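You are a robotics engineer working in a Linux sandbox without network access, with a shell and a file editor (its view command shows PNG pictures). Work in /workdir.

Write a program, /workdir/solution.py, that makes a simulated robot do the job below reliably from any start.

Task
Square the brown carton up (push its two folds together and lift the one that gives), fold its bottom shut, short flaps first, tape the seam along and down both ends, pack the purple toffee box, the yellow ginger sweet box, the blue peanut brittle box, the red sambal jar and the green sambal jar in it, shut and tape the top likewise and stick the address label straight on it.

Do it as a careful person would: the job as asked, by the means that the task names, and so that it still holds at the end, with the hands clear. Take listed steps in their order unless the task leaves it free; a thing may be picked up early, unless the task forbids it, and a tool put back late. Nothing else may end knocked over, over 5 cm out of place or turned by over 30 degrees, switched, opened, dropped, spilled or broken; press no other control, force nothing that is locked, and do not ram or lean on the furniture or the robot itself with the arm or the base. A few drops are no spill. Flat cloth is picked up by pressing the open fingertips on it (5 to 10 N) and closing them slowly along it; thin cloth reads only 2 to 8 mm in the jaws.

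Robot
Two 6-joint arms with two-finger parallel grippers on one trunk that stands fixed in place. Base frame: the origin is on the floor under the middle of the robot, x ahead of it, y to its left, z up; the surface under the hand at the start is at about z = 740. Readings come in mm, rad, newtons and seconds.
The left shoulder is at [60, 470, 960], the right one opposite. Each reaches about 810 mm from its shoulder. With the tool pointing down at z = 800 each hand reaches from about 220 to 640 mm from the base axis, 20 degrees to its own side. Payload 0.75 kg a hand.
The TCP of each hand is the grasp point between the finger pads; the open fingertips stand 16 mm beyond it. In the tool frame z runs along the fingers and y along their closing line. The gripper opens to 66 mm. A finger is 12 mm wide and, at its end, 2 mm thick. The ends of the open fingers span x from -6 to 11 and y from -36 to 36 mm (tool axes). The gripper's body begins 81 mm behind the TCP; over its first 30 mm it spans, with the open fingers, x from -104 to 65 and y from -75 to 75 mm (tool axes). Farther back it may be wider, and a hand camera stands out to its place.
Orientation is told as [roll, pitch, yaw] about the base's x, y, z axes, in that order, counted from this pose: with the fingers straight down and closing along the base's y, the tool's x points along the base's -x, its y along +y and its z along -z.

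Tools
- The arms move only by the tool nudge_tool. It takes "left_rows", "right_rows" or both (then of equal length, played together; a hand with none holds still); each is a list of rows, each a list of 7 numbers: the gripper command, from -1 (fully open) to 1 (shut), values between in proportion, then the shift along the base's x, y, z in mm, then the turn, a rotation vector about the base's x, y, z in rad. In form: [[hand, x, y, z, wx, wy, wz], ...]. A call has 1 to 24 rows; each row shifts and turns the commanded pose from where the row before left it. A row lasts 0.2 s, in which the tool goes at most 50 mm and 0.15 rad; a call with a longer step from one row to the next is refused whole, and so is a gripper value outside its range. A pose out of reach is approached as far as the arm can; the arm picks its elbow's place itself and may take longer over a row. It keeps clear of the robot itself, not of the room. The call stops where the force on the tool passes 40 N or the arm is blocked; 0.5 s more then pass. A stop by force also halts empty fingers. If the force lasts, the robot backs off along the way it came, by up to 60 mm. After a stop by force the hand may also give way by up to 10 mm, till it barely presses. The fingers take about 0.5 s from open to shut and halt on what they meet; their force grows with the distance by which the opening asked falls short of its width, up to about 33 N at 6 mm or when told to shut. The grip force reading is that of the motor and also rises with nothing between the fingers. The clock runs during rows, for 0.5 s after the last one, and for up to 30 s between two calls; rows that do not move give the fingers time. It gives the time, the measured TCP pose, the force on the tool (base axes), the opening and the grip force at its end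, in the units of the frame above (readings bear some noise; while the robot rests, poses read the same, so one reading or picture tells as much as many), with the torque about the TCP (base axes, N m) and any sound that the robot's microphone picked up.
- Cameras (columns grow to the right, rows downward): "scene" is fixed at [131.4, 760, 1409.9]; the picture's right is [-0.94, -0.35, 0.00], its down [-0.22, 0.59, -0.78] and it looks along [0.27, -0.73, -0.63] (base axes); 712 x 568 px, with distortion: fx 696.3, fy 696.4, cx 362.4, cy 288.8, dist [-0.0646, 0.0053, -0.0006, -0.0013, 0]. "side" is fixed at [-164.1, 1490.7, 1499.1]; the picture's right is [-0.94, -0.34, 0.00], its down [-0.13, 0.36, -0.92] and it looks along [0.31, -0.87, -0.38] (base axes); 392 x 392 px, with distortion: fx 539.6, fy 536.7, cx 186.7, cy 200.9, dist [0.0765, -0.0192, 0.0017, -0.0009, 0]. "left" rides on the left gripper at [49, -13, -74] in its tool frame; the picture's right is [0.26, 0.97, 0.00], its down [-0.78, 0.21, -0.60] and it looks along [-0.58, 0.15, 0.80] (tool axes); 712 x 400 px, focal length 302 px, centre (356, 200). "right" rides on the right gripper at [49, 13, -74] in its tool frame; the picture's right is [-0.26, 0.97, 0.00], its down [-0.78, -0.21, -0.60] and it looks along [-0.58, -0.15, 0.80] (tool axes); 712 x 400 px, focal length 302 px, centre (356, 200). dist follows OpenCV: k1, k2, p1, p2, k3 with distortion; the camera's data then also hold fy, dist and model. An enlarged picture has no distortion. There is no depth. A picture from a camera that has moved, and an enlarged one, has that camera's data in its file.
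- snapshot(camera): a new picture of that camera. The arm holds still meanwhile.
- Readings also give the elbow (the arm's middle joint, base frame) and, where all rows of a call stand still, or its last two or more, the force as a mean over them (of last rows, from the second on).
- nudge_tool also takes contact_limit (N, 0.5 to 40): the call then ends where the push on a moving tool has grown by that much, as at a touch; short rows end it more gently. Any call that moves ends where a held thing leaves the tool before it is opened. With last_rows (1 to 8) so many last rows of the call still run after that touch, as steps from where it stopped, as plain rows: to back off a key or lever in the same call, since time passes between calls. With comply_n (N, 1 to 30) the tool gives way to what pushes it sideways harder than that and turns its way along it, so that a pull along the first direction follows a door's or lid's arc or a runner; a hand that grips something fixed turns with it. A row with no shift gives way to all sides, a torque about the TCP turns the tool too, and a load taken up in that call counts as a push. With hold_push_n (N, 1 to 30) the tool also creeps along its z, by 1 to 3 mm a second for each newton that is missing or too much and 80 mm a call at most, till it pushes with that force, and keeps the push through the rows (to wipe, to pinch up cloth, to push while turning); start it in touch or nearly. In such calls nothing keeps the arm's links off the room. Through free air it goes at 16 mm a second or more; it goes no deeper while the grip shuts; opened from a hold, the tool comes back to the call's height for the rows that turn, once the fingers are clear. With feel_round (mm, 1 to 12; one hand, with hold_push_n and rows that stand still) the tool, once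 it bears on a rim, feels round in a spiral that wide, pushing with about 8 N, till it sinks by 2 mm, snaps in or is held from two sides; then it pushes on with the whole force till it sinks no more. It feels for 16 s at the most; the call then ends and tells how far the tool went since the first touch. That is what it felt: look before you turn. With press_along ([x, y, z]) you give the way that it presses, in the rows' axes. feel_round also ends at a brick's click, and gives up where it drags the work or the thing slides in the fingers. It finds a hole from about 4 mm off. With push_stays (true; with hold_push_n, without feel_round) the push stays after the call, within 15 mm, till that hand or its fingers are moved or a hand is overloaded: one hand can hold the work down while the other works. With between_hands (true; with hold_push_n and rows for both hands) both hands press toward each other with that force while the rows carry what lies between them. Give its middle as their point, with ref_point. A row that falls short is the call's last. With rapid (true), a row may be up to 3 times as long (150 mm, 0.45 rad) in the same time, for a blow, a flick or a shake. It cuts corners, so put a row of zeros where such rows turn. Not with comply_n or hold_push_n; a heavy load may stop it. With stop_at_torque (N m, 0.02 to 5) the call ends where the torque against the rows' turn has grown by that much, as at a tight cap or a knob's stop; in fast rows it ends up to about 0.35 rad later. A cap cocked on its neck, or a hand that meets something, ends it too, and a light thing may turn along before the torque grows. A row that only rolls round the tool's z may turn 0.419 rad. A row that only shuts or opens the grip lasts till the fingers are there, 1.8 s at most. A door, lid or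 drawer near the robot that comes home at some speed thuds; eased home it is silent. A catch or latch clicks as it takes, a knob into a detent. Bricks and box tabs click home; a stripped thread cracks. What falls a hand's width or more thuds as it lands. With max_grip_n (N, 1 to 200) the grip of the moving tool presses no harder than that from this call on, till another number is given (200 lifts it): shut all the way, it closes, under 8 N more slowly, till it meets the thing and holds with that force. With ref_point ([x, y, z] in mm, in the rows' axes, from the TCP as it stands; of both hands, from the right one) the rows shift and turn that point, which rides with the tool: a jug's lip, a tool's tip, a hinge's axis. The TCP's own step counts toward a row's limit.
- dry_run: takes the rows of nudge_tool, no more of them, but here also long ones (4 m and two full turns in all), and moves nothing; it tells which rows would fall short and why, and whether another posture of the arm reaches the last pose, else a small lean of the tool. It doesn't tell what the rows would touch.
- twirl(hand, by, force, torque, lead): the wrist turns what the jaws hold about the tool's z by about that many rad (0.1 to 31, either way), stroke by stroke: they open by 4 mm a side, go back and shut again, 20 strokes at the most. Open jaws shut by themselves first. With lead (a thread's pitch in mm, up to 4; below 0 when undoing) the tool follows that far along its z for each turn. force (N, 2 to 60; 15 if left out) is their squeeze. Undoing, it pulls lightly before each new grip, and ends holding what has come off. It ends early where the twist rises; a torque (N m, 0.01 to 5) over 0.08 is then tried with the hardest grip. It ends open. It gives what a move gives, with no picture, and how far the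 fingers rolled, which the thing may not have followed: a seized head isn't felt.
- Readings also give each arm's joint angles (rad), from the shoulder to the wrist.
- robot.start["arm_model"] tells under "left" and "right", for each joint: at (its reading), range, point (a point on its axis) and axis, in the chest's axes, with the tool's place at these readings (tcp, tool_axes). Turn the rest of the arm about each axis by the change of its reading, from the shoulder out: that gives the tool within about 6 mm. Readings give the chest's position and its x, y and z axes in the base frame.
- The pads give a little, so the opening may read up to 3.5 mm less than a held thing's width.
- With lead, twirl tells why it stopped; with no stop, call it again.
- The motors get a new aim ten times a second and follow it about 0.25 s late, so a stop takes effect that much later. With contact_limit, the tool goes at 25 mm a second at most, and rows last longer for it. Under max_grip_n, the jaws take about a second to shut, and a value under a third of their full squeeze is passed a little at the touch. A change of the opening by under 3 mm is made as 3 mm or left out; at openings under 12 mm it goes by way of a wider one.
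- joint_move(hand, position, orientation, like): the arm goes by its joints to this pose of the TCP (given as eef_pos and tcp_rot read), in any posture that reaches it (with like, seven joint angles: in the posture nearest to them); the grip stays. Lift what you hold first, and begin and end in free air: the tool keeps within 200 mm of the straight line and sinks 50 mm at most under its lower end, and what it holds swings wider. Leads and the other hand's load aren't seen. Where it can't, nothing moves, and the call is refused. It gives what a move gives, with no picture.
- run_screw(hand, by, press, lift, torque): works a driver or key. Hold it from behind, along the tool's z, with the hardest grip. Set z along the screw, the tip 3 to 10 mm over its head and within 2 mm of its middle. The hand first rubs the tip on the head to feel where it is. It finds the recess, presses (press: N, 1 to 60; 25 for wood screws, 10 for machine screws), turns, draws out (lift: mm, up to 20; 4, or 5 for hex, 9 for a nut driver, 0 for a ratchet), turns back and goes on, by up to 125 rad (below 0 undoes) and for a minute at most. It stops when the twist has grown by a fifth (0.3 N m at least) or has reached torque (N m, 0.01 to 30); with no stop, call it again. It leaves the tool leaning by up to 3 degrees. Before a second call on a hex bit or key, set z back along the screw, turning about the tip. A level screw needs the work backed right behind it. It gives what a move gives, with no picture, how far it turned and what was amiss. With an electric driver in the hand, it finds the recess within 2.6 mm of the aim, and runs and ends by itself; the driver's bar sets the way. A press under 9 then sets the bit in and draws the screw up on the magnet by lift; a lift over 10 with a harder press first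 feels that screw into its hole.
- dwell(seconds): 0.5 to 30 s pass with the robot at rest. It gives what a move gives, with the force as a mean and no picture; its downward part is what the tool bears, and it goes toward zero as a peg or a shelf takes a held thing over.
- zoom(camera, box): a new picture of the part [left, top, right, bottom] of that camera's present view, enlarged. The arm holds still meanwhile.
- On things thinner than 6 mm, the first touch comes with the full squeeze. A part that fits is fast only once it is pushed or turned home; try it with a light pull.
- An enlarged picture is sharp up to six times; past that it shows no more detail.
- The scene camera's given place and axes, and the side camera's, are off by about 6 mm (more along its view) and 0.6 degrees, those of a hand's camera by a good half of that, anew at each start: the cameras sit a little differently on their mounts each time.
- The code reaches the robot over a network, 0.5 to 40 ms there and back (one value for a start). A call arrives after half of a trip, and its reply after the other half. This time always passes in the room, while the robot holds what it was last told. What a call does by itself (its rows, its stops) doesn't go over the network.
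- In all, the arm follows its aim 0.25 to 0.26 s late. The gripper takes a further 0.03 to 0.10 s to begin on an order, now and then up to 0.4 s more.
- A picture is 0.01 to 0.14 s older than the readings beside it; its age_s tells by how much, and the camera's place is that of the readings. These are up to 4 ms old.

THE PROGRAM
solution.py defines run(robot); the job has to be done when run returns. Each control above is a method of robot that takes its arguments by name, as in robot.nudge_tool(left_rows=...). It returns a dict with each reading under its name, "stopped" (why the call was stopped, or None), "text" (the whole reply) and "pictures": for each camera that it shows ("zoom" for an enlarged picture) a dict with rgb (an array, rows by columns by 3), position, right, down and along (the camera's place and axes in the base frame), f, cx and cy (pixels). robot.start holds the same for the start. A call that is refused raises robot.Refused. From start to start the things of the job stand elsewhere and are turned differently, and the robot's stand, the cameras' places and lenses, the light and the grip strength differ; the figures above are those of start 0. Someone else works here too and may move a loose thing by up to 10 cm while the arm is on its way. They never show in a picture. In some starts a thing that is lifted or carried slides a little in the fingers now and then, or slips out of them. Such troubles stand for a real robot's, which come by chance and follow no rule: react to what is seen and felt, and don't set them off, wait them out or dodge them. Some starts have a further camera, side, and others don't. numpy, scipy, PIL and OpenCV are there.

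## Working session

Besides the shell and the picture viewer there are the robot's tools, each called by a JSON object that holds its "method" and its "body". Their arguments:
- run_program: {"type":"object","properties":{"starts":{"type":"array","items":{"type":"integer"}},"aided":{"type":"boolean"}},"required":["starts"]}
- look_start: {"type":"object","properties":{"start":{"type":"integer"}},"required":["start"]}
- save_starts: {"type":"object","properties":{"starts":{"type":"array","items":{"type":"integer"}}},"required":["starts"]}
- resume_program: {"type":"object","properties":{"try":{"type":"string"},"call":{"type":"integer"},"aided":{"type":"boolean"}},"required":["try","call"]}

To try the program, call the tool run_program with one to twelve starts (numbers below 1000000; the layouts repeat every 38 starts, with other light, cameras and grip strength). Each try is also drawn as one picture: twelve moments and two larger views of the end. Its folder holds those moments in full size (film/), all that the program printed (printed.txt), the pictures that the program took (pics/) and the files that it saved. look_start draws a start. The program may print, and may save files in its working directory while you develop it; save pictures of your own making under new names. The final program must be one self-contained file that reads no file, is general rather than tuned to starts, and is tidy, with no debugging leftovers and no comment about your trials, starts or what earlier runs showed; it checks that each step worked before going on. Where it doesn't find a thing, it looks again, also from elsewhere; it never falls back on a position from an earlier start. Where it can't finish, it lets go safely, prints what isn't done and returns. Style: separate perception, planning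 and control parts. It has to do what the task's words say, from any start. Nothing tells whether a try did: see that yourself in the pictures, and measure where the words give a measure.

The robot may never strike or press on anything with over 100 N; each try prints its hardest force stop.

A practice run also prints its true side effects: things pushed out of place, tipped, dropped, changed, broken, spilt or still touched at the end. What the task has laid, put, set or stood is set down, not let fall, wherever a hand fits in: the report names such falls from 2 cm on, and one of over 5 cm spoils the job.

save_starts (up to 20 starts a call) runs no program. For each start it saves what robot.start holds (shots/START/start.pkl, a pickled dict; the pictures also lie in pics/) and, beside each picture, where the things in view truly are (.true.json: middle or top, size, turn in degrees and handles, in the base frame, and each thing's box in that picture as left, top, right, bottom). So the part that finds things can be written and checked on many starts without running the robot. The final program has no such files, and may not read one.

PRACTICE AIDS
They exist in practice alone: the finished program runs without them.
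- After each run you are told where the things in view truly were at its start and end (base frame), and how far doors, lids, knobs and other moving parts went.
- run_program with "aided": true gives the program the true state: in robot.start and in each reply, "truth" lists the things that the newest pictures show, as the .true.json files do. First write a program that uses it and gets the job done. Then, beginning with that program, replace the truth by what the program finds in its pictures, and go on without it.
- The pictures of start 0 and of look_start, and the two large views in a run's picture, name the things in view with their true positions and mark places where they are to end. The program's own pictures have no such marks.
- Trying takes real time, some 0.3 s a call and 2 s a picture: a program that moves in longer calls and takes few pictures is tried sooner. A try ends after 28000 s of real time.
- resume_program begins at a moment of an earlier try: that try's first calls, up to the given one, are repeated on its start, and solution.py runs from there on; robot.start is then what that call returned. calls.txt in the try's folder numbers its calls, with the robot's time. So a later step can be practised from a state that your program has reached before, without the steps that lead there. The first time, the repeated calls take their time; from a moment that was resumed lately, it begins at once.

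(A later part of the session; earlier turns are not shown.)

```bash
cd /workdir; cat src/00* src/10* src/20*
```

```text
"""Set up a carton, pack it, tape it and label it with two arms.

The file has five parts: geometry and kinematics, perception, planning, control and the job itself.
Lengths are in mm, angles in rad and forces in N. A pose is a pair (position, rotation matrix).
"""
import itertools
import re

import cv2
import numpy as np
from scipy.optimize import minimize
from scipy.spatial import cKDTree
from scipy.spatial.transform import Rotation

# ======================================================================================================
# Geometry and kinematics
# ======================================================================================================

DEG = np.pi / 180
X, Y, Z = np.eye(3)
TABLE = 740.0
SIDES = ("left", "right")


class Trouble(Exception):
    """A step did not work out."""


class Touch(Trouble):
    """An arm has met something."""


class Slip(Trouble):
    """What a hand held has left it."""


def vec(*values):
    return np.array(values, float)


def norm(v):
    return float(np.linalg.norm(v))


def unit(v):
    return np.asarray(v, float) / np.linalg.norm(v)


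def flat(v):
    return vec(v[0], v[1], 0)


def at_height(p, z):
    return vec(p[0], p[1], z)


def cross(a, b):
    return np.array([a[1] * b[2] - a[2] * b[1], a[2] * b[0] - a[0] * b[2], a[0] * b[1] - a[1] * b[0]])


def wrap(angle, period=2 * np.pi):
    return (angle + period / 2) % period - period / 2


def rot(v):
    """The matrix of a rotation vector."""
    return cv2.Rodrigues(np.asarray(v, float))[0]


def rotvec(matrix):
    return Rotation.from_matrix(matrix).as_rotvec()


def rot_y(a):
    c, s = np.cos(a), np.sin(a)
    return np.array([[c, 0, s], [0, 1, 0], [-s, 0, c]])


def rot_z(a):
    c, s = np.cos(a), np.sin(a)
    return np.array([[c, -s, 0], [s, c, 0], [0, 0, 1]])


def heading(yaw):
    return vec(np.cos(yaw), np.sin(yaw), 0)


def mix(a, b, angle):
    """The direction that is turned by the angle from a toward b."""
    return a * np.cos(angle) + b * np.sin(angle)


def frame(z, y=None, x=None):
    """Axes with the given z, and with y or x as near as can be to the one given."""
    z = unit(z)
    if y is None:
        y = cross(z, x)
    y = unit(y - z * (y @ z))
    return np.column_stack([cross(y, z), y, z])


def blend(a, b, t):
    """The pose that lies the share t of the way from a to b."""
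    return a[0] + (b[0] - a[0]) * t, rot(rotvec(b[1] @ a[1].T) * t) @ a[1]


def shifted(pose, by):
    return pose[0] + by, pose[1]


def turned(pose, matrix, about):
    return about + matrix @ (pose[0] - about), matrix @ pose[1]


def placed(point, axes, local):
    """The pose with these axes that has its own point `local` at `point`."""
    return point - axes @ local, axes


def chained(pose, local):
    """The pose that is `local` in the frame of `pose`."""
    return pose[0] + pose[1] @ local[0], pose[1] @ local[1]


def inverse(pose):
    return -pose[1].T @ pose[0], pose[1].T


def box_corners(size):
    return np.array(list(itertools.product((-0.5, 0.5), repeat=3))) * size


UPPER_ARM, FOREARM, WRIST, ELBOW_OFFSET = 305.9, 300.0, 199.8, 0.1965
JOINT_LOW = vec(-3.0, -1.76, 0.42, -3.0, -1.78, -3.0)
JOINT_HIGH = vec(3.0, 1.17, 3.03, 3.0, 2.14, 3.0)
TIP = vec(2.5, 0, 16)


class Kinematics:
    """One arm. Joint angles are as they are read; `zero` is what the true angles have beyond that."""

    def __init__(self, side):
        self.sign = 1 if side == "right" else -1
        self.shoulder = vec(60, -470 * self.sign, 960)
        self.zero = np.zeros(6)

    def chain(self, q):
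        """TCP, tool axes, elbow, wrist and the six joint axes at the true angles q."""
        base = rot_z(self.sign * q[0])
        elbow = self.shoulder + (base @ rot_y(q[1] + ELBOW_OFFSET))[:, 2] * UPPER_ARM
        fore = base @ rot_y(q[1] + q[2])
        wrist = elbow + fore[:, 2] * FOREARM
        rolled = fore @ rot_z(self.sign * q[3])
        tool = rolled @ rot_y(q[4]) @ rot_z(self.sign * q[5])
        axes = [Z * self.sign, base[:, 1], base[:, 1], fore[:, 2] * self.sign, rolled[:, 1], tool[:, 2] * self.sign]
        return wrist + tool[:, 2] * WRIST, tool, elbow, wrist, axes

    def pose(self, q):
        return self.chain(q + self.zero)[:2]

    def read_pose(self, q):
        """The pose that the robot itself reckons from these angles."""
        return self.chain(q)[:2]

    def solutions(self, pose):
        """The joint angles for a pose, with the wrist bent forward and backward; none if out of reach."""
        reach = pose[0] - pose[1][:, 2] * WRIST - self.shoulder
        d, r = norm(reach), np.hypot(*reach[:2])
        if not 30 < d < UPPER_ARM + FOREARM - 0.1:
            return []
        turn = np.arctan2(reach[1], reach[0])
        upper = np.arctan2(r, reach[2]) - np.arccos((UPPER_ARM ** 2 + d * d - FOREARM ** 2) / (2 * UPPER_ARM * d))
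        fore = np.arctan2(r - UPPER_ARM * np.sin(upper), reach[2] - UPPER_ARM * np.cos(upper))
        fore = upper + (fore - upper) % (2 * np.pi)
        m = (rot_z(turn) @ rot_y(fore)).T @ pose[1]
        return [vec(self.sign * turn, upper - ELBOW_OFFSET, fore - upper + ELBOW_OFFSET,
                    self.sign * np.arctan2(b * m[1, 2], b * m[0, 2]), b * np.arccos(np.clip(m[2, 2], -1, 1)),
                    self.sign * np.arctan2(b * m[2, 1], -b * m[2, 0])) - self.zero for b in (1, -1)]

    def nearest(self, start, pose, point=TIP):
        """Angles near `start` that bring the tool's `point` to where the pose has it, and the axes nearly."""
        q, goal = start.copy(), pose[0] + pose[1] @ point
        for _ in range(30):
            p, tool, elbow, wrist, axes = self.chain(q + self.zero)
            p = p + tool @ point
            pivots = (self.shoulder, self.shoulder, elbow, wrist, wrist, wrist)
            jacobian = np.array([np.r_[cross(a, p - o), 150 * a] for a, o in zip(axes, pivots)]).T
            miss = np.r_[goal - p, 150 * rotvec(pose[1] @ tool.T)]
            pull, normal = jacobian.T @ miss + 50 * (start - q), jacobian.T @ jacobian + 50 * np.eye(6)
            step = np.linalg.solve(normal, pull)
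            held = (q <= JOINT_LOW) & (step < 0) | (q >= JOINT_HIGH) & (step > 0)
            if held.any():
                step = np.linalg.solve(normal + np.diag(held * 1e10), pull)
            q = np.clip(q + step * min(1, 0.3 / (np.abs(step).max() + 1e-9)), JOINT_LOW, JOINT_HIGH)
            if np.abs(step).max() < 2e-4:
                break
        return q


def joint_margin(q):
    return float(np.minimum(q - JOINT_LOW, JOINT_HIGH - q).min())


# ======================================================================================================
# Perception
# ======================================================================================================

COLOURS = ("dark", "other", "cloth", "card", "white", "purple", "yellow", "blue", "red", "green", "orange")
DARK, OTHER, CLOTH, CARD, WHITE, PURPLE, YELLOW, BLUE, RED, GREEN, ORANGE = range(len(COLOURS))


def hues(rgb):
    """Hue in degrees, strength and value up to 255."""
    hue, strength, value = cv2.split(cv2.cvtColor(cv2.GaussianBlur(rgb.astype(np.float32), (0, 0), 0.7), cv2.COLOR_RGB2HSV))
    return hue, strength * 255, value


def white_balance(views):
    """The gains for red, green and blue that give brown card its usual colour."""
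    card = []
    for view in views:
        hue, strength, value = hues(view.rgb)
        card.append(view.rgb[(hue > 22) & (hue < 52) & (strength > 70) & (strength < 165) & (value > 80) & (value < 245)])
    card = np.vstack(card).astype(float) + 0.5
    if len(card) < 3000:
        return np.ones(3)
    return np.clip(vec(1.26, 1, 0.635) / np.median(card / card[:, 1:2], axis=0), 0.85, 1.18)


def sort_colours(rgb):
    """The colour class of each pixel. DARK is the robot or deep shade, CLOTH the table's top."""
    hue, strength, value = hues(rgb)
    bluish = (hue > 180) & (hue < 240) & (strength > 30)
    lit = bluish & (value > 110)
    usual_hue, usual = (np.median(hue[lit]), np.median(strength[lit])) if lit.sum() > 20000 else (206, 100)
    classes = [(DARK, (value < 42) | (value < 120) & (strength * value < 22 * 255)),
               (BLUE, bluish & (hue > usual_hue + 3) & (strength > usual + 15)
                & (5 * (hue - usual_hue) + strength - usual > 75)),
               (CLOTH, bluish),
               (WHITE, (strength < 42) & (value > 140)),
               (PURPLE, (hue >= 250) & (hue < 320) & (strength > 45)),
               (GREEN, (hue > 85) & (hue < 160) & (strength > 65)),
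               (YELLOW, (hue > 42) & (hue < 68) & (strength > 80)),
               (RED, ((hue > 345) | (hue < 9)) & (strength > 120)),
               (ORANGE, (hue > 22) & (hue <= 42) & (strength > 172)),
               (CARD, (hue > 23) & (hue <= 42) & (strength > 72))]
    return np.select([where for _, where in classes], [name for name, _ in classes], OTHER).astype(np.uint8)


class View:
    """A picture without distortion, and the place of its camera."""

    def __init__(self, picture, source, arm=None, gains=1.0):
        self.source, self.q = source, None if arm is None else arm.q.copy()
        self.rgb = np.ascontiguousarray(picture["rgb"], np.uint8)
        self.focal = vec(picture["f"], picture.get("fy") or picture["f"])
        self.centre = vec(picture["cx"], picture["cy"]) - 0.5
        if picture.get("dist") is not None:
            lens = np.array([[self.focal[0], 0, self.centre[0]], [0, self.focal[1], self.centre[1]], [0, 0, 1]])
            self.rgb = cv2.undistort(self.rgb, lens, np.asarray(picture["dist"], float))
        axes = np.column_stack([picture["right"], picture["down"], picture["along"]])
        self.told = np.asarray(picture["position"], float), Rotation.from_matrix(axes).as_matrix()
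        self.place, self.axes = self.told
        self.colours = sort_colours(self.rgb * gains)

    def corrected(self, errors, arm=None):
        """The camera's pose, given its errors: shift and turn on its mount, then the zeros of the arm's joints."""
        place, axes = self.told
        if arm is not None:
            read, true = arm.read_pose(self.q), arm.read_pose(self.q + errors[6:])
            change = true[1] @ read[1].T
            place, axes = true[0] + change @ (place - read[0]), change @ axes
        return place + axes @ errors[:3], axes @ rot(errors[3:6])

    def project(self, points):
        """Pixels and depths of points."""
        local = (points - self.place) @ self.axes
        return self.centre + self.focal * local[..., :2] / np.maximum(local[..., 2:], 1.0), local[..., 2]

    def colours_at(self, points):
        """The colour class that is seen toward each point; DARK outside the picture."""
        pixels, depth = self.project(points)
        size = np.array(self.colours.shape[::-1])
        inside = (depth > 30) & ((pixels >= 0) & (pixels <= size - 1)).all(axis=-1)
        pixels = np.clip(np.round(pixels), 0, size - 1).astype(int)
        return np.where(inside, self.colours[pixels[..., 1], pixels[..., 0]], DARK)

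    def outline(self, parts):
        """The part of the picture around convex solids (an array of their corners), and their mask in it."""
        local = (parts - self.place) @ self.axes
        if local[..., 2].min() < 15:
            local = [cut_at_depth(part, 15) for part in local if part[:, 2].max() > 15]
        pixels = [self.centre + self.focal * part[:, :2] / part[:, 2:] for part in local]
        every = np.vstack(pixels + [np.full((0, 2), 0.0)])
        low = np.maximum(every.min(axis=0, initial=1e4), 0).astype(int)
        high = np.minimum(every.max(axis=0, initial=-1) + 2, self.colours.shape[::-1]).astype(int)
        mask = np.zeros(np.maximum(high - low, 0)[::-1], np.uint8)
        if mask.size:
            for part in pixels:
                cv2.fillConvexPoly(mask, cv2.convexHull(((part - low) * 8).astype(np.int32)), 1, cv2.LINE_8, 3)
        return np.s_[low[1]:low[1] + mask.shape[0], low[0]:low[0] + mask.shape[1]], mask

    def sights(self, pixels):
        """Unit directions, in the camera's own axes, of pixels."""
        rays = np.c_[(pixels - self.centre) / self.focal, np.ones(len(pixels))]
        return rays / np.linalg.norm(rays, axis=1)[:, None]


def cut_at_depth(corners, depth):
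    """Corners of what is left of a convex solid beyond a depth."""
    far, near = corners[corners[:, 2] > depth][:, None], corners[corners[:, 2] <= depth][None]
    cuts = far + (near - far) * (depth - far[..., 2:]) / (near[..., 2:] - far[..., 2:])
    return np.vstack([far[:, 0], cuts.reshape(-1, 3)])


def find_features(view):
    """Pixels and descriptors of spots that can be told again, and whether each has the table's blue."""
    dark = cv2.morphologyEx((view.colours == DARK).astype(np.uint8), cv2.MORPH_OPEN, np.ones((9, 9), np.uint8))
    bright = 1 - cv2.dilate(dark, np.ones((13, 13), np.uint8))
    spots, words = cv2.SIFT_create(1500, contrastThreshold=0.012).detectAndCompute(
        cv2.cvtColor(view.rgb, cv2.COLOR_RGB2GRAY), bright)
    if len(spots) < 2:
        return np.zeros((2, 2)), np.zeros((2, 128), np.float32), np.zeros(2, bool)
    pixels = np.array([s.pt for s in spots]) - 0.25
    blue = cv2.erode((view.colours == CLOTH).astype(np.uint8), np.ones((11, 11), np.uint8))
    return pixels, np.sqrt(words / words.sum(axis=1, keepdims=True)), blue[tuple(pixels[:, ::-1].astype(int).T)] > 0


class Calibration:
    """The zeros of the joints and the errors of the camera mounts, from spots that several pictures share."""

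    SPREAD = {"left": np.r_[[3] * 3, [0.4 * DEG] * 3, [2 * DEG] * 6], "right": np.r_[[3] * 3, [0.4 * DEG] * 3, [2 * DEG] * 6],
              "scene": np.r_[[7] * 3, [0.6 * DEG] * 3]}

    def __init__(self, views, arms):
        self.views, self.arms = views, arms
        self._match()
        x = np.zeros(sum(map(len, self.SPREAD.values())))
        for scale in (20, 10, 5, 2.5, 1.5, 1):
            use = np.abs(self._misfit(x, slice(None))).max(axis=1) < 4 * scale
            for _ in range(3):
                misfit = self._misfit(x, use)
                slopes = np.column_stack([(self._misfit(x + d, use) - misfit).ravel() / 1e-3 for d in 1e-3 * np.eye(len(x))])
                weight = np.repeat(1 / (scale ** 2 + (misfit ** 2).sum(axis=1)), 2)
                x -= np.linalg.solve(slopes.T @ (slopes * weight[:, None]) + np.eye(len(x)),
                                     slopes.T @ (weight * misfit.ravel()) + x)
        self.errors = self._split(x)
        self.agree = np.abs(self._misfit(x, slice(None))).max(axis=1) < 1.5
        self.points = self._triangulate(x)

    def _match(self):
        features = [find_features(view) for view in self.views]
        pairs, sights, on_table = [], [], []
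        for i, j in itertools.combinations(range(len(self.views)), 2):
            if self.views[i].source == self.views[j].source == "scene":
                continue
            likeness = features[i][1] @ features[j][1].T
            rows, partner = np.arange(len(likeness)), likeness.argmax(axis=1)
            mutual, best = likeness.argmax(axis=0)[partner] == rows, likeness[rows, partner]
            likeness[rows, partner] = 0
            good = mutual & (1 - best < 0.64 * (1 - likeness.max(axis=1)))
            pairs += [(i, j)] * int(good.sum())
            sights.append(np.stack([self.views[i].sights(features[i][0][good]),
                                    self.views[j].sights(features[j][0][partner[good]])], axis=1))
            on_table.append(features[i][2][good] & features[j][2][partner[good]])
        self.pairs, self.sights, self.on_table = np.array(pairs), np.vstack(sights), np.concatenate(on_table)

    def _split(self, x):
        parts = np.split(x, np.cumsum([len(s) for s in self.SPREAD.values()])[:-1])
        return {name: part * spread for (name, spread), part in zip(self.SPREAD.items(), parts)}

    def _rays(self, x, use):
        errors = self._split(x)
        poses = [view.corrected(errors[view.source], self.arms.get(view.source)) for view in self.views]
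        places, axes = (np.array(part)[self.pairs[use]] for part in zip(*poses))
        return places, np.einsum("nkij,nkj->nki", axes, self.sights[use])

    def _misfit(self, x, use):
        """In about pixels: how far two rays pass each other, or how far apart they meet the table."""
        places, rays = self._rays(x, use)
        normals = np.cross((places[:, 1] - places[:, 0])[:, None], rays)
        passing = 300 * (normals[:, 0] * rays[:, 1]).sum(axis=1) / np.sqrt((normals ** 2).sum(axis=(1, 2)) + 1e-9)
        down = np.maximum(-rays[..., 2], 0.1)
        length = (places[..., 2] - TABLE) / down
        met = (places + rays * length[..., None])[..., :2]
        apart = 300 * (met[:, 1] - met[:, 0]) / np.linalg.norm(length / np.sqrt(down), axis=1)[:, None]
        return np.where(self.on_table[use, None], apart, np.c_[passing, 0 * passing])

    def _triangulate(self, x):
        places, rays = self._rays(x, self.agree & ~self.on_table)
        across = np.cross(rays[:, 0], rays[:, 1])
        sine = np.linalg.norm(across, axis=1)
        length = (np.cross(places[:, 1] - places[:, 0], rays[:, 1]) * across).sum(axis=1) / (sine ** 2 + 1e-9)
        return (places[:, 0] + rays[:, 0] * length[:, None])[(sine > 0.15) & (length > 120)]

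cat: 'src/00*': No such file or directory
```

```bash
cd /workdir; cat src/22* src/24*
```

```text
def liking(**weights):
    """How much each colour class speaks for a thing. What isn't named speaks against it, but for DARK."""
    return np.array([{"dark": 0, **weights}.get(name, -1) for name in COLOURS], np.float32)


class Evidence:
    """Pictures, weighed for one kind of thing."""

    def __init__(self, views, weights):
        self.views, self.weights = views, weights
        self.maps = [weights[view.colours] for view in views]

    def score(self, parts):
        total = 0.0
        for view, weights in zip(self.views, self.maps):
            window, mask = view.outline(parts)
            if mask.size:
                total += cv2.mean(weights[window], mask)[0] * cv2.countNonZero(mask)
        return total

    def support(self, parts):
        """How many pixels within the outlines speak for the thing, and their share of those that tell anything."""
        seen = np.concatenate([weights[window][mask > 0] for weights, (window, mask)
                               in zip(self.maps, (view.outline(parts) for view in self.views))] + [[]])
        pro, contra = seen[seen > 0].sum(), -seen[seen < 0].sum()
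        return pro, pro / (pro + contra + 1)


def best_values(score, start, steps, stiffness=0.0, rounds=2):
    """The values near `start` that score best; `stiffness` holds them near it."""
    start, steps = np.asarray(start, float), np.asarray(steps, float)
    x = np.zeros(len(start))
    for size in 0.5 ** np.arange(rounds):
        simplex = x + size * np.vstack([np.zeros(len(x)), np.eye(len(x))])
        x = minimize(lambda v: np.sum(stiffness * v ** 2) - score(start + v * steps), x, method="Nelder-Mead",
                     options=dict(initial_simplex=simplex, xatol=0.04, fatol=np.inf, maxfev=60 * len(x),
                                  adaptive=len(x) > 4)).x
    return start + x * steps


def slab(centre, size):
    return np.tile(box_corners(size) + centre, (3, 1))


def drum(centre, diameter, height):
    ring = np.array([heading(a) for a in np.arange(12) * np.pi / 6]) * diameter * 0.512
    return np.vstack([ring - Z * height / 2, ring + Z * height / 2]) + centre


class Thing:
    """A rigid thing on the table. Each of its layers is a list of convex solids with the colours to be seen there."""

    def __init__(self, name, size, layers, period=np.pi, middle=0.0):
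        self.name, self.size, self.period, self.middle = name, vec(*size), period, middle
        self.layers = [(np.array(solids), weights) for solids, weights in layers]
        self.place, self.yaw, self.level = None, 0.0, TABLE

    @property
    def round(self):
        return self.period == 0

    def block(self):
        return Block(self.place + Z * self.size[2] / 2, self.size, self.yaw)

    def _parts(self, solids, values):
        return solids @ rot_z(0.0 if self.round else values[2]).T + at_height(values, self.level)

    def _guesses(self, views, region):
        (x0, y0), (x1, y1) = region
        grid = np.stack(np.meshgrid(np.arange(x0, x1, 5.0), np.arange(y0, y1, 5.0), [self.level + self.size[2] - 2]), -1)[:, :, 0]
        votes = np.array([self.layers[0][1][view.colours_at(grid)] for view in views])
        votes = np.where(votes > 0, 3 * votes ** 2, votes).sum(axis=0) / ((votes != 0).sum(axis=0) + 1)
        near, around = (cv2.GaussianBlur(np.maximum(votes, 0).astype(np.float32), (0, 0), self.size[:2].min() / k) for k in (16, 7))
        votes = near - around
        for _ in range(6):
            peak = grid[np.unravel_index(votes.argmax(), votes.shape)]
            votes[np.linalg.norm(grid - peak, axis=2) < self.size[:2].min() * 0.6] = -np.inf
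            yaws = [0.0] if self.round else np.arange(0, self.period, 15 * DEG)
            yield [vec(*(peak - heading(yaw) * self.middle)[:2], yaw) for yaw in yaws]

    def locate(self, views, region=None):
        """Looks for the thing within a region (least and greatest x and y) or near its place; tells whether it is there."""
        region = region or (self.place[:2] - 135, self.place[:2] + 135)
        layers = [(Evidence(views, weights), solids) for solids, weights in self.layers]

        def score(values):
            return sum(evidence.score(self._parts(solids, values)) for evidence, solids in layers)

        count = 2 if self.round else 3
        guesses = sorted((max(group, key=score) for group in self._guesses(views, region)), key=score)[-3:]
        best = max((best_values(score, guess[:count], (10, 10, 0.15)[:count]) for guess in guesses), key=score)
        pixels, share = self.found = layers[0][0].support(self._parts(layers[0][1], best))
        if pixels < 150 or share < 0.55:
            return False
        self.place, self.yaw = at_height(best, self.level), 0.0 if self.round else wrap(best[2], self.period)
        return True


def make_goods():
    others = dict(purple=-0.5, yellow=-0.5, blue=-0.5, red=-0.3, green=-0.3)
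    goods = []
    for name, size in (("purple toffee box", (105, 48, 32)), ("yellow ginger sweet box", (85, 50, 30)),
                       ("blue peanut brittle box", (95, 45, 35))):
        colour = name.split()[0]
        body = [slab(Z * size[2] / 2, size)], liking(**{**others, colour: 1}, white=0, other=0, card=-0.5, cloth=-0.6,
                                                      orange=0.7 if colour == "yellow" else -1)
        print_on_top = [slab(Z * size[2], vec(*size) * (0.9, 0.58, 0))], liking(white=0.5, other=0.2, card=0)
        goods.append(Thing(name, size, [body, print_on_top]))
    for colour in ("red", "green"):
        lid = [drum(Z * 52, 51, 16)], liking(**{**others, colour: 1}, white=-0.5, other=-0.5)
        goods.append(Thing(colour + " sambal jar", (51, 51, 60), [lid], period=0))
    return goods


def make_gun():
    body = [slab((-88, -17, 29), (132, 25, 24)), drum(vec(35, 9, 29), 109, 48)], liking(red=1, orange=1, card=0.5, other=0)
    red = [slab((-88, -17, 29), (132, 25, 24)), drum(vec(35, 9, 54), 74, 1)], liking(red=1, other=0)
    return Thing("tape gun", (307, 125, 58), [body, red], 2 * np.pi, 35.0)


GUN_GRIP, ROLLER, ROLLER_RADIUS = vec(-44, -17, 24), vec(141, -50, 29), 14.0


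def gun_seat(pitch, forward=0.0, upward=0.0):
    """The pose of the tape gun in the frame of the tool that holds its handle at this pitch."""
    axes = frame(mix(-Z, X, pitch), y=-Y).T
    return -axes @ (GUN_GRIP + (forward, 0, upward)), axes


def find_gun_seat(gun, views, tool):
    """How the gun has settled between the fingers."""
    layers = [(Evidence(views, weights), solids) for solids, weights in
              ((gun.layers[0][0], liking(red=1, orange=1, card=0, other=0)), gun.layers[1])]

    def parts(solids, values):
        place, axes = chained(tool, gun_seat(*values))
        return solids @ axes.T + place

    best = best_values(lambda v: sum(e.score(parts(solids, v)) for e, solids in layers), (45 * DEG, 0, 0), (0.08, 4, 3), 30.0, 3)
    pixels, share = layers[0][0].support(parts(layers[0][1], best))
    DEV.say('seat', best[0] / DEG, best[1:], pixels, share)
    if pixels < 5000 or share < 0.8:
        raise Trouble("the tape gun is not in the hand as it should be")
    return gun_seat(*best)


def make_label():
    sheet = [slab(Z * 75, (76, 114, 0))], liking(white=1, other=0, red=0, dark=-0.1)
    inner, outer = ([slab(Z * 75, (76 + rim, 114 + rim, 0))] for rim in (6, 50))
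    white = 1.0 * (np.arange(len(COLOURS)) == WHITE)
    return Thing("address label", (76, 114, 75), [sheet, (inner, white), (outer, -white)])


def make_blank():
    """The carton as it lies flat; its x runs from the left fold to the right one."""
    return Thing("flat carton", (410, 271, 12), [([slab(Z * 6, (412, 270, 9))], liking(card=1, orange=0.3, red=0))])


def find_table(views):
    """The least and greatest x and y of the table's top."""
    xs, ys = np.arange(60, 1000, 5.0), np.arange(-1000, 1000, 5.0)
    grid = np.stack(np.meshgrid(xs, ys, [TABLE], indexing="ij"), -1)[:, :, 0]
    seen = np.array([view.colours_at(grid) for view in views])
    top = cv2.morphologyEx(((seen == CLOTH).sum(axis=0) > 0.5 * (seen != DARK).sum(axis=0)).astype(np.uint8),
                           cv2.MORPH_OPEN, np.ones((3, 3), np.uint8))
    rows, columns = np.nonzero(top.sum(axis=1) > 20)[0], np.nonzero(top.sum(axis=0) > 20)[0]
    if not len(rows) or not len(columns):
        raise Trouble("the table was not seen")
    return vec(xs[rows[0]], ys[columns[0]]), vec(xs[rows[-1]], ys[columns[-1]])




class Workplace:
    """What is known of the table and the things on it."""

    def __init__(self):
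        self.goods, self.gun, self.label, self.blank = make_goods(), make_gun(), make_label(), make_blank()
        self.low = self.high = self.clutter = self.carton = None

    @property
    def things(self):
        return self.goods + [self.gun, self.label] + [self.blank] * (self.carton is None)

    def find(self, views, things):
        """Looks all over the table; returns the things that were not found."""
        return [thing for thing in things if not thing.locate(views, (self.low, self.high))]

    def note_clutter(self, points):
        """Keeps those points above the table that belong to no known thing."""
        points = points[(points[:, 2] > TABLE + 15) & (points[:, :2] > self.low).all(axis=1) & (points[:, :2] < self.high).all(axis=1)]
        points = points[np.min([thing.block().distance(points) for thing in self.things], axis=0) > 25]
        if len(points) > 4:
            points = points[cKDTree(points).query(points, 4)[0][:, 3] < 45]
            self.clutter = Cloud(np.vstack([points, points * (1, 1, 0.5) + Z * TABLE / 2])) if len(points) else None

    def feeder(self):
        """The label with the feeder that holds it out toward the robot."""
        return Block(self.label.place + self.behind_label() * 14 + Z * 38, (120, 142, 76), self.label.yaw)

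    def behind_label(self):
        along = heading(self.label.yaw + np.pi / 2)
        return along * np.sign(along[0])

    def obstacles(self, *but):
        things = [thing.block() for thing in self.things if thing not in but and thing is not self.label]
        others = [self.feeder() if self.label not in but else None, self.clutter, self.carton if self.carton not in but else None]
        return [TABLE_BLOCK] + STAND + things + [other for other in others if other is not None]
BOARD, HALF_LENGTH, HALF_WIDTH, HALF_HEIGHT, FLAP = 3.7, 120.0, 85.0, 50.5, 85.0
SHORT, LONG = (0, 1), (2, 3)
CARD_LIKING = liking(card=1, orange=0.3, red=0, yellow=0, purple=0, green=0, blue=-0.3, other=-0.3)


class Carton:
    """The carton as twelve boards. Its x runs along the seam and its z toward the flaps that count as upper.

    Sides 0 and 1 are the short ones at -x and +x, sides 2 and 3 the long ones at -y and +y. `corner` is the
    angle from x to the short walls. A flap's angle is 0 when it is in line with its wall and 90 degrees when shut.
    """

    def __init__(self, centre, axes, corner):
        self.centre, self.axes, self.corner = centre, axes, corner
        self.upper, self.lower = np.zeros(4), np.zeros(4)

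    @property
    def yaw(self):
        return np.arctan2(self.axes[1, 0], self.axes[0, 0])

    @property
    def pose(self):
        return self.centre, self.axes

    def at(self, along, across, up):
        return self.centre + self.axes @ vec(along, across, up)

    def side(self, k):
        """The middle of a wall's inner face, its outward normal and the direction along it."""
        sign, long, short = 2 * (k % 2) - 1, self.axes[:, 0], self.axes @ heading(self.corner)
        if k in SHORT:
            return self.centre + long * sign * HALF_LENGTH, cross(short, self.axes[:, 2]) * sign, short
        return self.centre + short * sign * HALF_WIDTH, self.axes[:, 1] * sign, long

    def flap(self, k, angle, end=1):
        """The middle of a flap's hinge, the direction to its free edge and the normal of its outer face."""
        middle, outward, _ = self.side(k)
        up = self.axes[:, 2] * end
        return middle + up * (HALF_HEIGHT - 3.5 * (k in SHORT)), mix(up, -outward, angle), mix(outward, up, angle)

    def boards(self):
        """The middles of the boards, their axes (as rows) and their sizes."""
        boards = []
        for k in range(4):
            middle, outward, along = self.side(k)
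            span = 2 * (HALF_WIDTH if k in SHORT else HALF_LENGTH)
            boards.append((middle + outward * BOARD / 2, (along, self.axes[:, 2], outward), (span, 2 * HALF_HEIGHT, BOARD)))
            for end, angles in ((1, self.upper), (-1, self.lower)):
                hinge, onward, normal = self.flap(k, angles[k], end)
                boards.append((hinge + onward * FLAP / 2 + normal * BOARD / 2, (along, onward, normal),
                               (span - 12 * (k in SHORT), FLAP, BOARD)))
        return (np.array(part) for part in zip(*boards))

    def parts(self):
        middles, axes, sizes = self.boards()
        return middles[:, None] + (box_corners(1.0)[None] * sizes[:, None]) @ axes

    def distance(self, points):
        middles, axes, sizes = self.boards()
        beyond = np.abs(np.einsum("bij,bnj->bni", axes, points[None] - middles[:, None])) - sizes[:, None] / 2
        return (np.linalg.norm(np.maximum(beyond, 0), axis=2) + np.minimum(beyond.max(axis=2), 0)).min(axis=0)

    def changed(self, shift=(0, 0, 0), turn=0.0, corner=0.0, upper=0.0, lower=0.0):
        other = Carton(self.centre + shift, rot_z(turn) @ self.axes, self.corner + corner)
        if abs(self.axes[2, 1]) > 0.9:
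            other.centre = at_height(other.centre, TABLE + BOARD + HALF_WIDTH * np.sin(other.corner))
        other.upper, other.lower = self.upper + upper, self.lower + lower
        return other

    def fitted(self, views, corner=False, flaps=(), reach=12.0):
        """The carton moved on the table, and bent where that is asked for, until its outline suits the views."""
        evidence, flaps = Evidence(views, CARD_LIKING), list(flaps)

        def variant(values):
            upper, values = np.zeros(4), np.r_[values, np.zeros(5)]
            upper[flaps] = values[3 + corner:][:len(flaps)]
            return self.changed(flat(values), values[2], values[3] * corner, upper)

        values = best_values(lambda v: evidence.score(variant(v).parts()), np.zeros(3), (reach, reach, reach / 120))
        steps = np.r_[4, 4, 0.03, [0.08] * corner, [0.15] * len(flaps)]
        if len(steps) > 3:
            values = best_values(lambda v: evidence.score(variant(v).parts()), np.r_[values, 0 * steps[3:]], steps, 5.0, 3)
        best = variant(values)
        pixels, best.share = evidence.support(best.parts())
        if pixels < 3000 or best.share < 0.85:
            raise Trouble("the carton was not seen where it should be")
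        return best
```

```bash
cd /workdir; cat src/30* src/32*
```

```text
# ======================================================================================================
# Planning
# ======================================================================================================

class Block:
    """An upright box that the arms keep clear of."""

    def __init__(self, centre, size, yaw=0.0):
        self.centre, self.half, self.axes = np.asarray(centre, float), np.asarray(size, float) / 2, rot_z(yaw)

    def distance(self, points):
        beyond = np.abs((points - self.centre) @ self.axes) - self.half
        return np.linalg.norm(np.maximum(beyond, 0), axis=1) + np.minimum(beyond.max(axis=1), 0)


class Cloud:
    """Points seen on something that the arms keep clear of."""

    def __init__(self, points):
        self.tree = cKDTree(points)

    def distance(self, points):
        return self.tree.query(points)[0] - 15


TABLE_BLOCK = Block((600, 0, TABLE - 200), (1000, 3000, 400))
STAND = [Block((0, 0, 700), (260, 1200, 280)), Block((-160, 0, 1100), (200, 240, 700))]


def hand_balls(gap):
    """Balls (x, y, z, radius in the tool frame) that cover a hand whose fingers are `gap` apart."""
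    finger = [(2.5, 2, 11, 6), (2.5, 5, -2, 10), (2.5, 9, -20, 13), (2.5, 14, -40, 17), (2.5, 19, -64, 21)]
    body = [(0, 56, -96, 22), (0, -56, -96, 22), (0, 22, -98, 25), (0, -22, -98, 25), (30, 0, -100, 22),
            (55, 9, -85, 17), (55, -9, -85, 17), (-50, 0, -118, 26), (-86, 0, -117, 28), (0, 0, -140, 42),
            (0, 0, -190, 46)]
    return np.array([(x, s * (y + gap / 2), z, r) for x, y, z, r in finger for s in (1, -1)] + body, float)


def hand_clearance(pose, gap, obstacles):
    balls = hand_balls(gap)
    points = pose[0] + balls[:, :3] @ pose[1].T
    return min(float((o.distance(points) - balls[:, 3]).min()) for o in obstacles)


def arm_balls(arm, q):
    """Centres and radii of balls that cover an arm and its load."""
    p, tool, elbow, wrist, _ = arm.chain(q + arm.zero)
    hand = np.vstack([hand_balls(arm.width), arm.load])
    links = [wrist + (elbow - wrist) * t for t in (0.2, 0.4, 0.6, 0.8, 1)] + [(elbow + arm.shoulder) / 2]
    return np.vstack([p + hand[:, :3] @ tool.T, links]), np.r_[hand[:, 3], 42, 42, 44, 46, 55, 50]


def arm_clearance(arm, q, obstacles, other=None):
    """How far the arm stays from the obstacles, and from the balls of the other arm."""
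    points, radii = arm_balls(arm, q)
    least = min(float((o.distance(points) - radii).min()) for o in obstacles)
    if other is not None:
        apart = np.linalg.norm(points[:, None] - other[0][None], axis=2) - radii[:, None] - other[1][None]
        least = min(least, float(apart.min()) - 10)
    return least


def joint_distance(a, b):
    return float(np.abs((a - b) * (1, 1, 0.8, 0.4, 0.5, 0.25)).max())


def plan_route(arm, goal, obstacles, other, wanted=35.0):
    """Joint waypoints that take the arm to `goal` through free air."""
    rng = np.random.default_rng(0)
    ends = [arm_clearance(arm, q, obstacles, other) for q in (arm.q, goal)]

    def free(a, b):
        for t in np.linspace(0, 1, int(joint_distance(a, b) / 0.05) + 2):
            q = a + (b - a) * t
            allowed = min(wanted, *(c - 4 + 60 * joint_distance(q, e) for c, e in zip(ends, (arm.q, goal))))
            if arm_clearance(arm, q, obstacles, other) < allowed:
                return False
        return True

    def raised(q, by):
        return arm.nearest(q, shifted(arm.pose(q), by))

    if free(arm.q, goal):
        return [goal]
    for height in (60, 130, 200, 280):
        first, last = raised(arm.q, Z * height), raised(goal, Z * height)
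        for way in ([first, goal], [last, goal], [first, last, goal]):
            if all(free(a, b) for a, b in zip([arm.q] + way, way)):
                return way
    for attempt in range(150):
        first, last = (raised(q, rng.normal(0, 50, 3) + Z * 90) for q in (arm.q, goal))
        middle = np.clip((first + last) / 2 + rng.normal(0, 0.2 + attempt / 250, 6), JOINT_LOW, JOINT_HIGH)
        way = [first, middle, last, goal]
        if all(free(a, b) for a, b in zip([arm.q] + way, way)):
            return way
    raise Trouble("no free way for an arm")


def posture_for(arm, poses, tolerance=0.12):
    """Joint angles at the first of the poses from which the arm can pass through them all, and their cost."""
    best = (None, np.inf)
    reach = poses[0][0] - poses[0][1][:, 2] * WRIST - arm.shoulder
    within = shifted(poses[0], -unit(reach) * max(0.0, norm(reach) - 590))
    for seed in arm.solutions(within):
        q, first, cost = np.clip(seed, JOINT_LOW, JOINT_HIGH), None, 0.3 * (seed[4] < 0)
        worst = 0.0
        for pose in poses:
            q = arm.nearest(q, pose)
            first = q if first is None else first
            got = arm.pose(q)
            miss = max(norm(rotvec(got[1] @ pose[1].T)), norm(got[0] + got[1] @ TIP - pose[0] - pose[1] @ TIP) / 30)
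            worst = max(worst, np.inf if miss > tolerance else 5 * miss + max(0, 0.25 - joint_margin(q))
                        + 2 * max(0, 0.3 - abs(q[4])))
        if cost + worst < best[1]:
            best = (first, cost + worst)
    return best


def best_way(arm, ways, obstacles=(), gap=66.0, wanted=12.0, tolerance=0.12):
    """Of several (cost, poses, anything), the one that suits the arm best: its poses, the rest and its first angles."""
    rated = []
    for cost, poses, extra in ways:
        clear = min(hand_clearance(pose, gap, obstacles) for pose in poses) if obstacles else wanted
        if clear > -6:
            rated.append((cost + max(0.0, wanted - clear) / 8, poses, extra))
    best = (np.inf, None)
    for cost, poses, extra in sorted(rated, key=lambda way: way[0]):
        if cost >= best[0]:
            break
        q, strain = posture_for(arm, poses, tolerance)
        if q is not None:
            total = cost + strain + 0.1 * joint_distance(q, arm.q) + 0.2 * max(0.0, abs(q[3]) - 1.2)
            if total < best[0] and arm_clearance(arm, q, STAND) > 5:
                best = (total, (poses, extra, q))
    if best[1] is None:
        raise Trouble("no way for the hand to get there")
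    return best[1]


def leaning(yaw, lean):
    """Tool axes with x toward the yaw, and the fingers leaning from straight down toward it."""
    return frame(mix(-Z, heading(yaw), lean), x=heading(yaw))


def viewing_ways(arm, point, distance=130):
    """Poses, as (cost, [pose], None), from which the arm's camera looks down on a point between the open fingers."""
    outward = unit(flat(point - arm.shoulder))
    for lean, turn in itertools.product((0, 20, 35, 50), range(0, 360, 45)):
        pose = placed(point, frame(mix(-Z, outward, lean * DEG), x=rot_z(turn * DEG) @ outward), vec(-25, 0, distance))
        yield 3 + 3 * unit(pose[1] @ (-74, 0, distance + 74))[2], [pose], None


def grasp_ways(thing, leans):
    """Ways down onto a piece of goods, as (cost, [above, at], lean)."""
    grip = thing.place + Z * (44 if thing.round else 24)
    for yaw in np.arange(0, 2 * np.pi, np.pi / 8) if thing.round else (thing.yaw, thing.yaw + np.pi):
        for lean, cost in leans:
            at = grip, leaning(yaw, lean)
            yield cost, [(at_height(grip, thing.level + 108), at[1]), at], lean


def in_the_way(thing, zones):
    outline = np.array([(x, y, 0) for x in (-0.5, 0, 0.5) for y in (-0.5, 0, 0.5)]) * thing.size * (0.85 if thing.round else 1)
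    return min(zone.distance(thing.place + outline @ rot_z(thing.yaw).T).min() for zone in zones)


def parking_places(thing, place, shoulder, zones):
    """Free places (cost, point, yaw) for a piece of goods outside the zones, the best first."""
    others = [other.block() for other in place.goods if other is not thing] + [place.clutter] * (place.clutter is not None)
    places = []
    for x, y in itertools.product(np.arange(place.low[0], 640, 15), np.arange(250, place.high[1], 15)):
        point = vec(x, y, TABLE)
        radius = norm(flat(point - shoulder))
        for yaw in (0, np.pi / 2) if 230 < radius < 560 else ():
            body, jaws = (point + Z * 20 + np.array([(a, b, 0) for a in (-1, 0, 1) for b in (-1, 0, 1)]) * half @ rot_z(yaw).T
                          for half in (thing.size / 2, vec(15, 52, 0)))
            room = min((body[:, :2] - place.low).min() - 12, (place.high - body[:, :2]).min() - 12,
                       *(zone.distance(body).min() for zone in zones),
                       *(other.distance(np.vstack([body, jaws])).min() - 8 for other in others))
            if room > 0:
                crowding = sum(max(0, 32 - other.distance(body).min()) for other in others)
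                places.append((max(0, 12 - room) / 12 + crowding / 12 + max(0, radius - 480) / 100
                               + norm(point - thing.place) / 600 - min(room, 40) / 400, point, yaw))
    return sorted(places, key=lambda entry: entry[0])


class FoldHands:
    """Poses of the two hands at the folds of the flat carton; u runs from the left fold to the right one.

    The right hand leans so that its outer fingertip is `bite` lower than the inner one, which lies on the carton.
    """

    GAP = 30

    def __init__(self, left, right, blank, bite):
        self.left, self.right = left, right
        self.u = heading(BLANK_YAW + wrap(blank.yaw - BLANK_YAW, np.pi))
        self.v, self.steep = cross(Z, self.u), np.arccos(bite / self.GAP) / DEG
        left.point = vec(2.5, -2 * np.sign(self.stop(Z)[1][:, 1] @ self.u), 16)
        right.point = vec(2.5, self.GAP / 2 * np.sign(self.lifter(Z)[1][:, 1] @ self.u), 16)

    def stop(self, point, slope=52):
        return placed(point, frame(mix(self.u, -Z, slope * DEG), x=-self.v), self.left.point)

    def lifter(self, point, slope=None, lean=0):
        axes = frame(mix(-self.u, -Z, (slope or self.steep) * DEG), x=-self.v)
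        return placed(point, rot(self.u * lean * DEG) @ axes, self.right.point)

    def on_arc(self, hinge, degrees, more=0):
        return self.lifter(hinge + mix(self.u, Z, degrees * DEG) * (2 * HALF_WIDTH + more),
                           np.interp(degrees, (45, 90), (72, 83)), np.interp(degrees, (90, 135), (0, -18)))


class FlapHand:
    """Poses in which a fingertip lies on the outer face of one of the carton's upper flaps.

    `stances` tells, for some angles of the flap, how far the hand leans outward and along the hinge. With a gap,
    the flap begins between the fingers; without, the shut fingers push with their edge.
    """

    def __init__(self, arm, carton, k, gap, offset, stances, flip=1):
        self.arm, self.carton, self.k, self.gap, self.offset, self.flip = arm, carton, k, gap, offset, flip
        self.stances, self.degrees = np.transpose(stances), carton.upper[k] / DEG - 12

    def pose(self, degrees, radius=66.0, lean=None):
        hinge, onward, normal = self.carton.flap(self.k, degrees * DEG)
        _, outward, along = self.carton.side(self.k)
        usual, slant = (np.interp(degrees, self.stances[0], row) for row in self.stances[1:])
        down = -Z - outward * np.tan((usual if lean is None else lean) * DEG) - along * np.tan(slant * DEG)
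        spot = hinge + onward * radius + normal * BOARD + along * self.offset
        if self.gap:
            return placed(spot, frame(down, y=outward * self.flip), vec(2.5, self.flip * self.gap / 2, 16))
        return placed(spot, frame(down, x=-outward), vec(np.interp(degrees, (50, 100), (10, -5)), 0, 16))

    def resistance(self, degrees):
        """The force that the hand has to exert."""
        return -self.carton.flap(self.k, degrees * DEG)[2] * (3.5 if self.k in SHORT else 5.5)



class GunHand:
    """Poses of the tool that holds the tape gun."""

    BALLS = np.array([(20, 0, 29, 45), (35, 9, 29, 56), (-110, -17, 29, 22), (-145, -17, 29, 18), (100, -25, 29, 35), (141, -50, 29, 28)])

    def __init__(self, arm, seat):
        self.seat = seat
        arm.point, arm.weight = seat[0] + seat[1] @ ROLLER, 4.6
        arm.load = np.c_[seat[0] + self.BALLS[:, :3] @ seat[1].T, self.BALLS[:, 3]]

    def lying(self, gun):
        return chained((gun.place, rot_z(gun.yaw)), inverse(self.seat))

    def rolling(self, carton, along, up, degrees):
        """The roller is over the seam's line, and the gun points down, turned by `degrees` toward the far end."""
        s = carton.axes[:, 0]
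        x, y = mix(-Z, s, degrees * DEG), mix(s, Z, degrees * DEG)
        return chained(placed(carton.at(along, 0, up), np.column_stack([x, y, cross(x, y)]), ROLLER), inverse(self.seat))



class Clamp:
    """Poses in which the hands squeeze the long walls: two fingertips of the left hand against one of the right."""

    def __init__(self, along, up):
        self.spot = vec(along, 0, up)

    def left(self, pose, pitch, away=0.0):
        centre, axes = pose
        n = axes[:, 1]
        return placed(centre + axes @ self.spot + n * (HALF_WIDTH + BOARD + 3 + away),
                      frame(mix(-n, -axes[:, 2], pitch * DEG), y=-axes[:, 0]), TIP)

    def right(self, pose, away=0.0):
        centre, axes = pose
        n = axes[:, 1]
        return placed(centre + axes @ self.spot - n * (HALF_WIDTH + BOARD + 3 + away),
                      frame(mix(mix(n, cross(Z, n), 22 * DEG), -Z, 40 * DEG), x=cross(Z, n)), TIP)


def sliding(carton, place, yaw):
    """Poses of the carton on its way over the table to a place."""
    end = at_height(place, carton.centre[2]), rot_z(yaw)
    return [blend(carton.pose, end, t) for t in np.linspace(0, 1, 7)[1:]]


def turning_over(pose, spot):
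    """Poses of the carton, each with the angle turned, while its far end goes up and over."""
    corners = box_corners(vec(250, 180, 2 * HALF_HEIGHT + FLAP + BOARD)) - Z * (FLAP - BOARD) / 2 - spot
    for t in np.linspace(0, 1, 17)[1:]:
        angle = np.interp(t, (1 / 8, 7 / 8), (0, np.pi))
        axes = pose[1] @ rot_y(-angle)
        height = TABLE - (corners @ axes.T)[:, 2].min() + np.interp(t, (0, 1 / 8, 7 / 8, 1), (0, 35, 35, 0))
        yield placed(at_height(pose[0], height), axes, spot), angle


FLOOR = TABLE + 2 * BOARD


class Slot:
    """A place in the carton. The hand is too wide to come down upright beside a wall.

    So it leans toward the middle: along the seam by the way it has taken the thing, and across it by tilting the
    thing, which rocks back when it is let go. It comes down `spare` beyond the place, with its camera toward `facing`.
    """

    def __init__(self, along, across, tilt, lean, spare, facing, level=FLOOR):
        self.along, self.across, self.tilt, self.lean = along, across, tilt * DEG, lean * DEG
        self.spare, self.facing, self.level = spare, facing, level

    def way(self, carton, thing, held, aside=0.0):
        """Tool poses above the carton, on its floor before the place, and at the place."""
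        s, n = carton.axes[:, 0], carton.axes[:, 1]
        axes = rot_z(carton.yaw) @ held[1].T
        axes = axes if axes[:, 0] @ s * self.facing > 0 else rot_z(np.pi) @ axes
        height = (thing.size[1] * np.sin(self.tilt) + thing.size[2] * np.cos(self.tilt)) / 2
        middle, tilt = at_height(carton.at(self.along, self.across, 0), self.level + height), s * self.tilt * np.sign(self.across)
        at = placed(middle, rot(tilt) @ axes, held[0] + held[1][:, 2] * thing.size[2] / 2)
        offset = s * self.spare + n * (aside - (at[0] - at[1][:, 2] * 85 - carton.centre) @ n)
        above = shifted(turned(at, rot(-tilt * 0.8), middle), offset + Z * (205 + FLOOR - self.level))
        return [above] + [shifted(at, offset + Z * lift) for lift in (120, 22, 7)] + [shifted(at, Z * 3), at]


SLOTS = {"red": Slot(-87, 37, 22, 24, 8, -1), "green": Slot(-87, -37, 22, 24, 8, -1), "purple": Slot(-2, 30, 19, 0, 12, 1),
         "blue": Slot(0, -42, 24, 0, 12, 1), "yellow": Slot(-12, 40, 22, 0, 0, -1, FLOOR + 32)}


class LabelHand:
    """Poses of the tool that pinches one end of the label, which hangs from the fingertips by its free length."""

    PITCH, DROOP, BITE, FREE = 35 * DEG, 12 * DEG, 12.0, 102.0

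    def __init__(self, turn, flip):
        self.axes = frame(mix(X, -Z, self.PITCH), y=Z * flip) @ rot_y(turn * DEG)

    def pose(self, tip, onward, steeper=0):
        return placed(tip, frame(Z, x=onward) @ rot_y(steeper * DEG) @ self.axes, TIP)

    def taking(self, label, onward):
        at = self.pose(label.place + Z * (label.size[2] + 3) - onward * (label.size[1] / 2 - self.BITE), onward)
        return [shifted(at, -onward * 35), at]

    def laying(self, end, onward):
        """From above the place, by way of the free end's first touch at `end`, until the label lies flat."""
        arc = [end + mix(-onward, Z, angle) * (self.FREE - 2) for angle in np.linspace(self.PITCH + self.DROOP, 3 * DEG, 7)]
        return [self.pose(tip, onward) for tip in [arc[0] + Z * 40, arc[0] + Z * 12] + arc]

    def load(self):
        return np.array([(*(TIP + self.axes.T @ (mix(X, -Z, self.PITCH + self.DROOP) * r)), 40) for r in (30, 80)])
```

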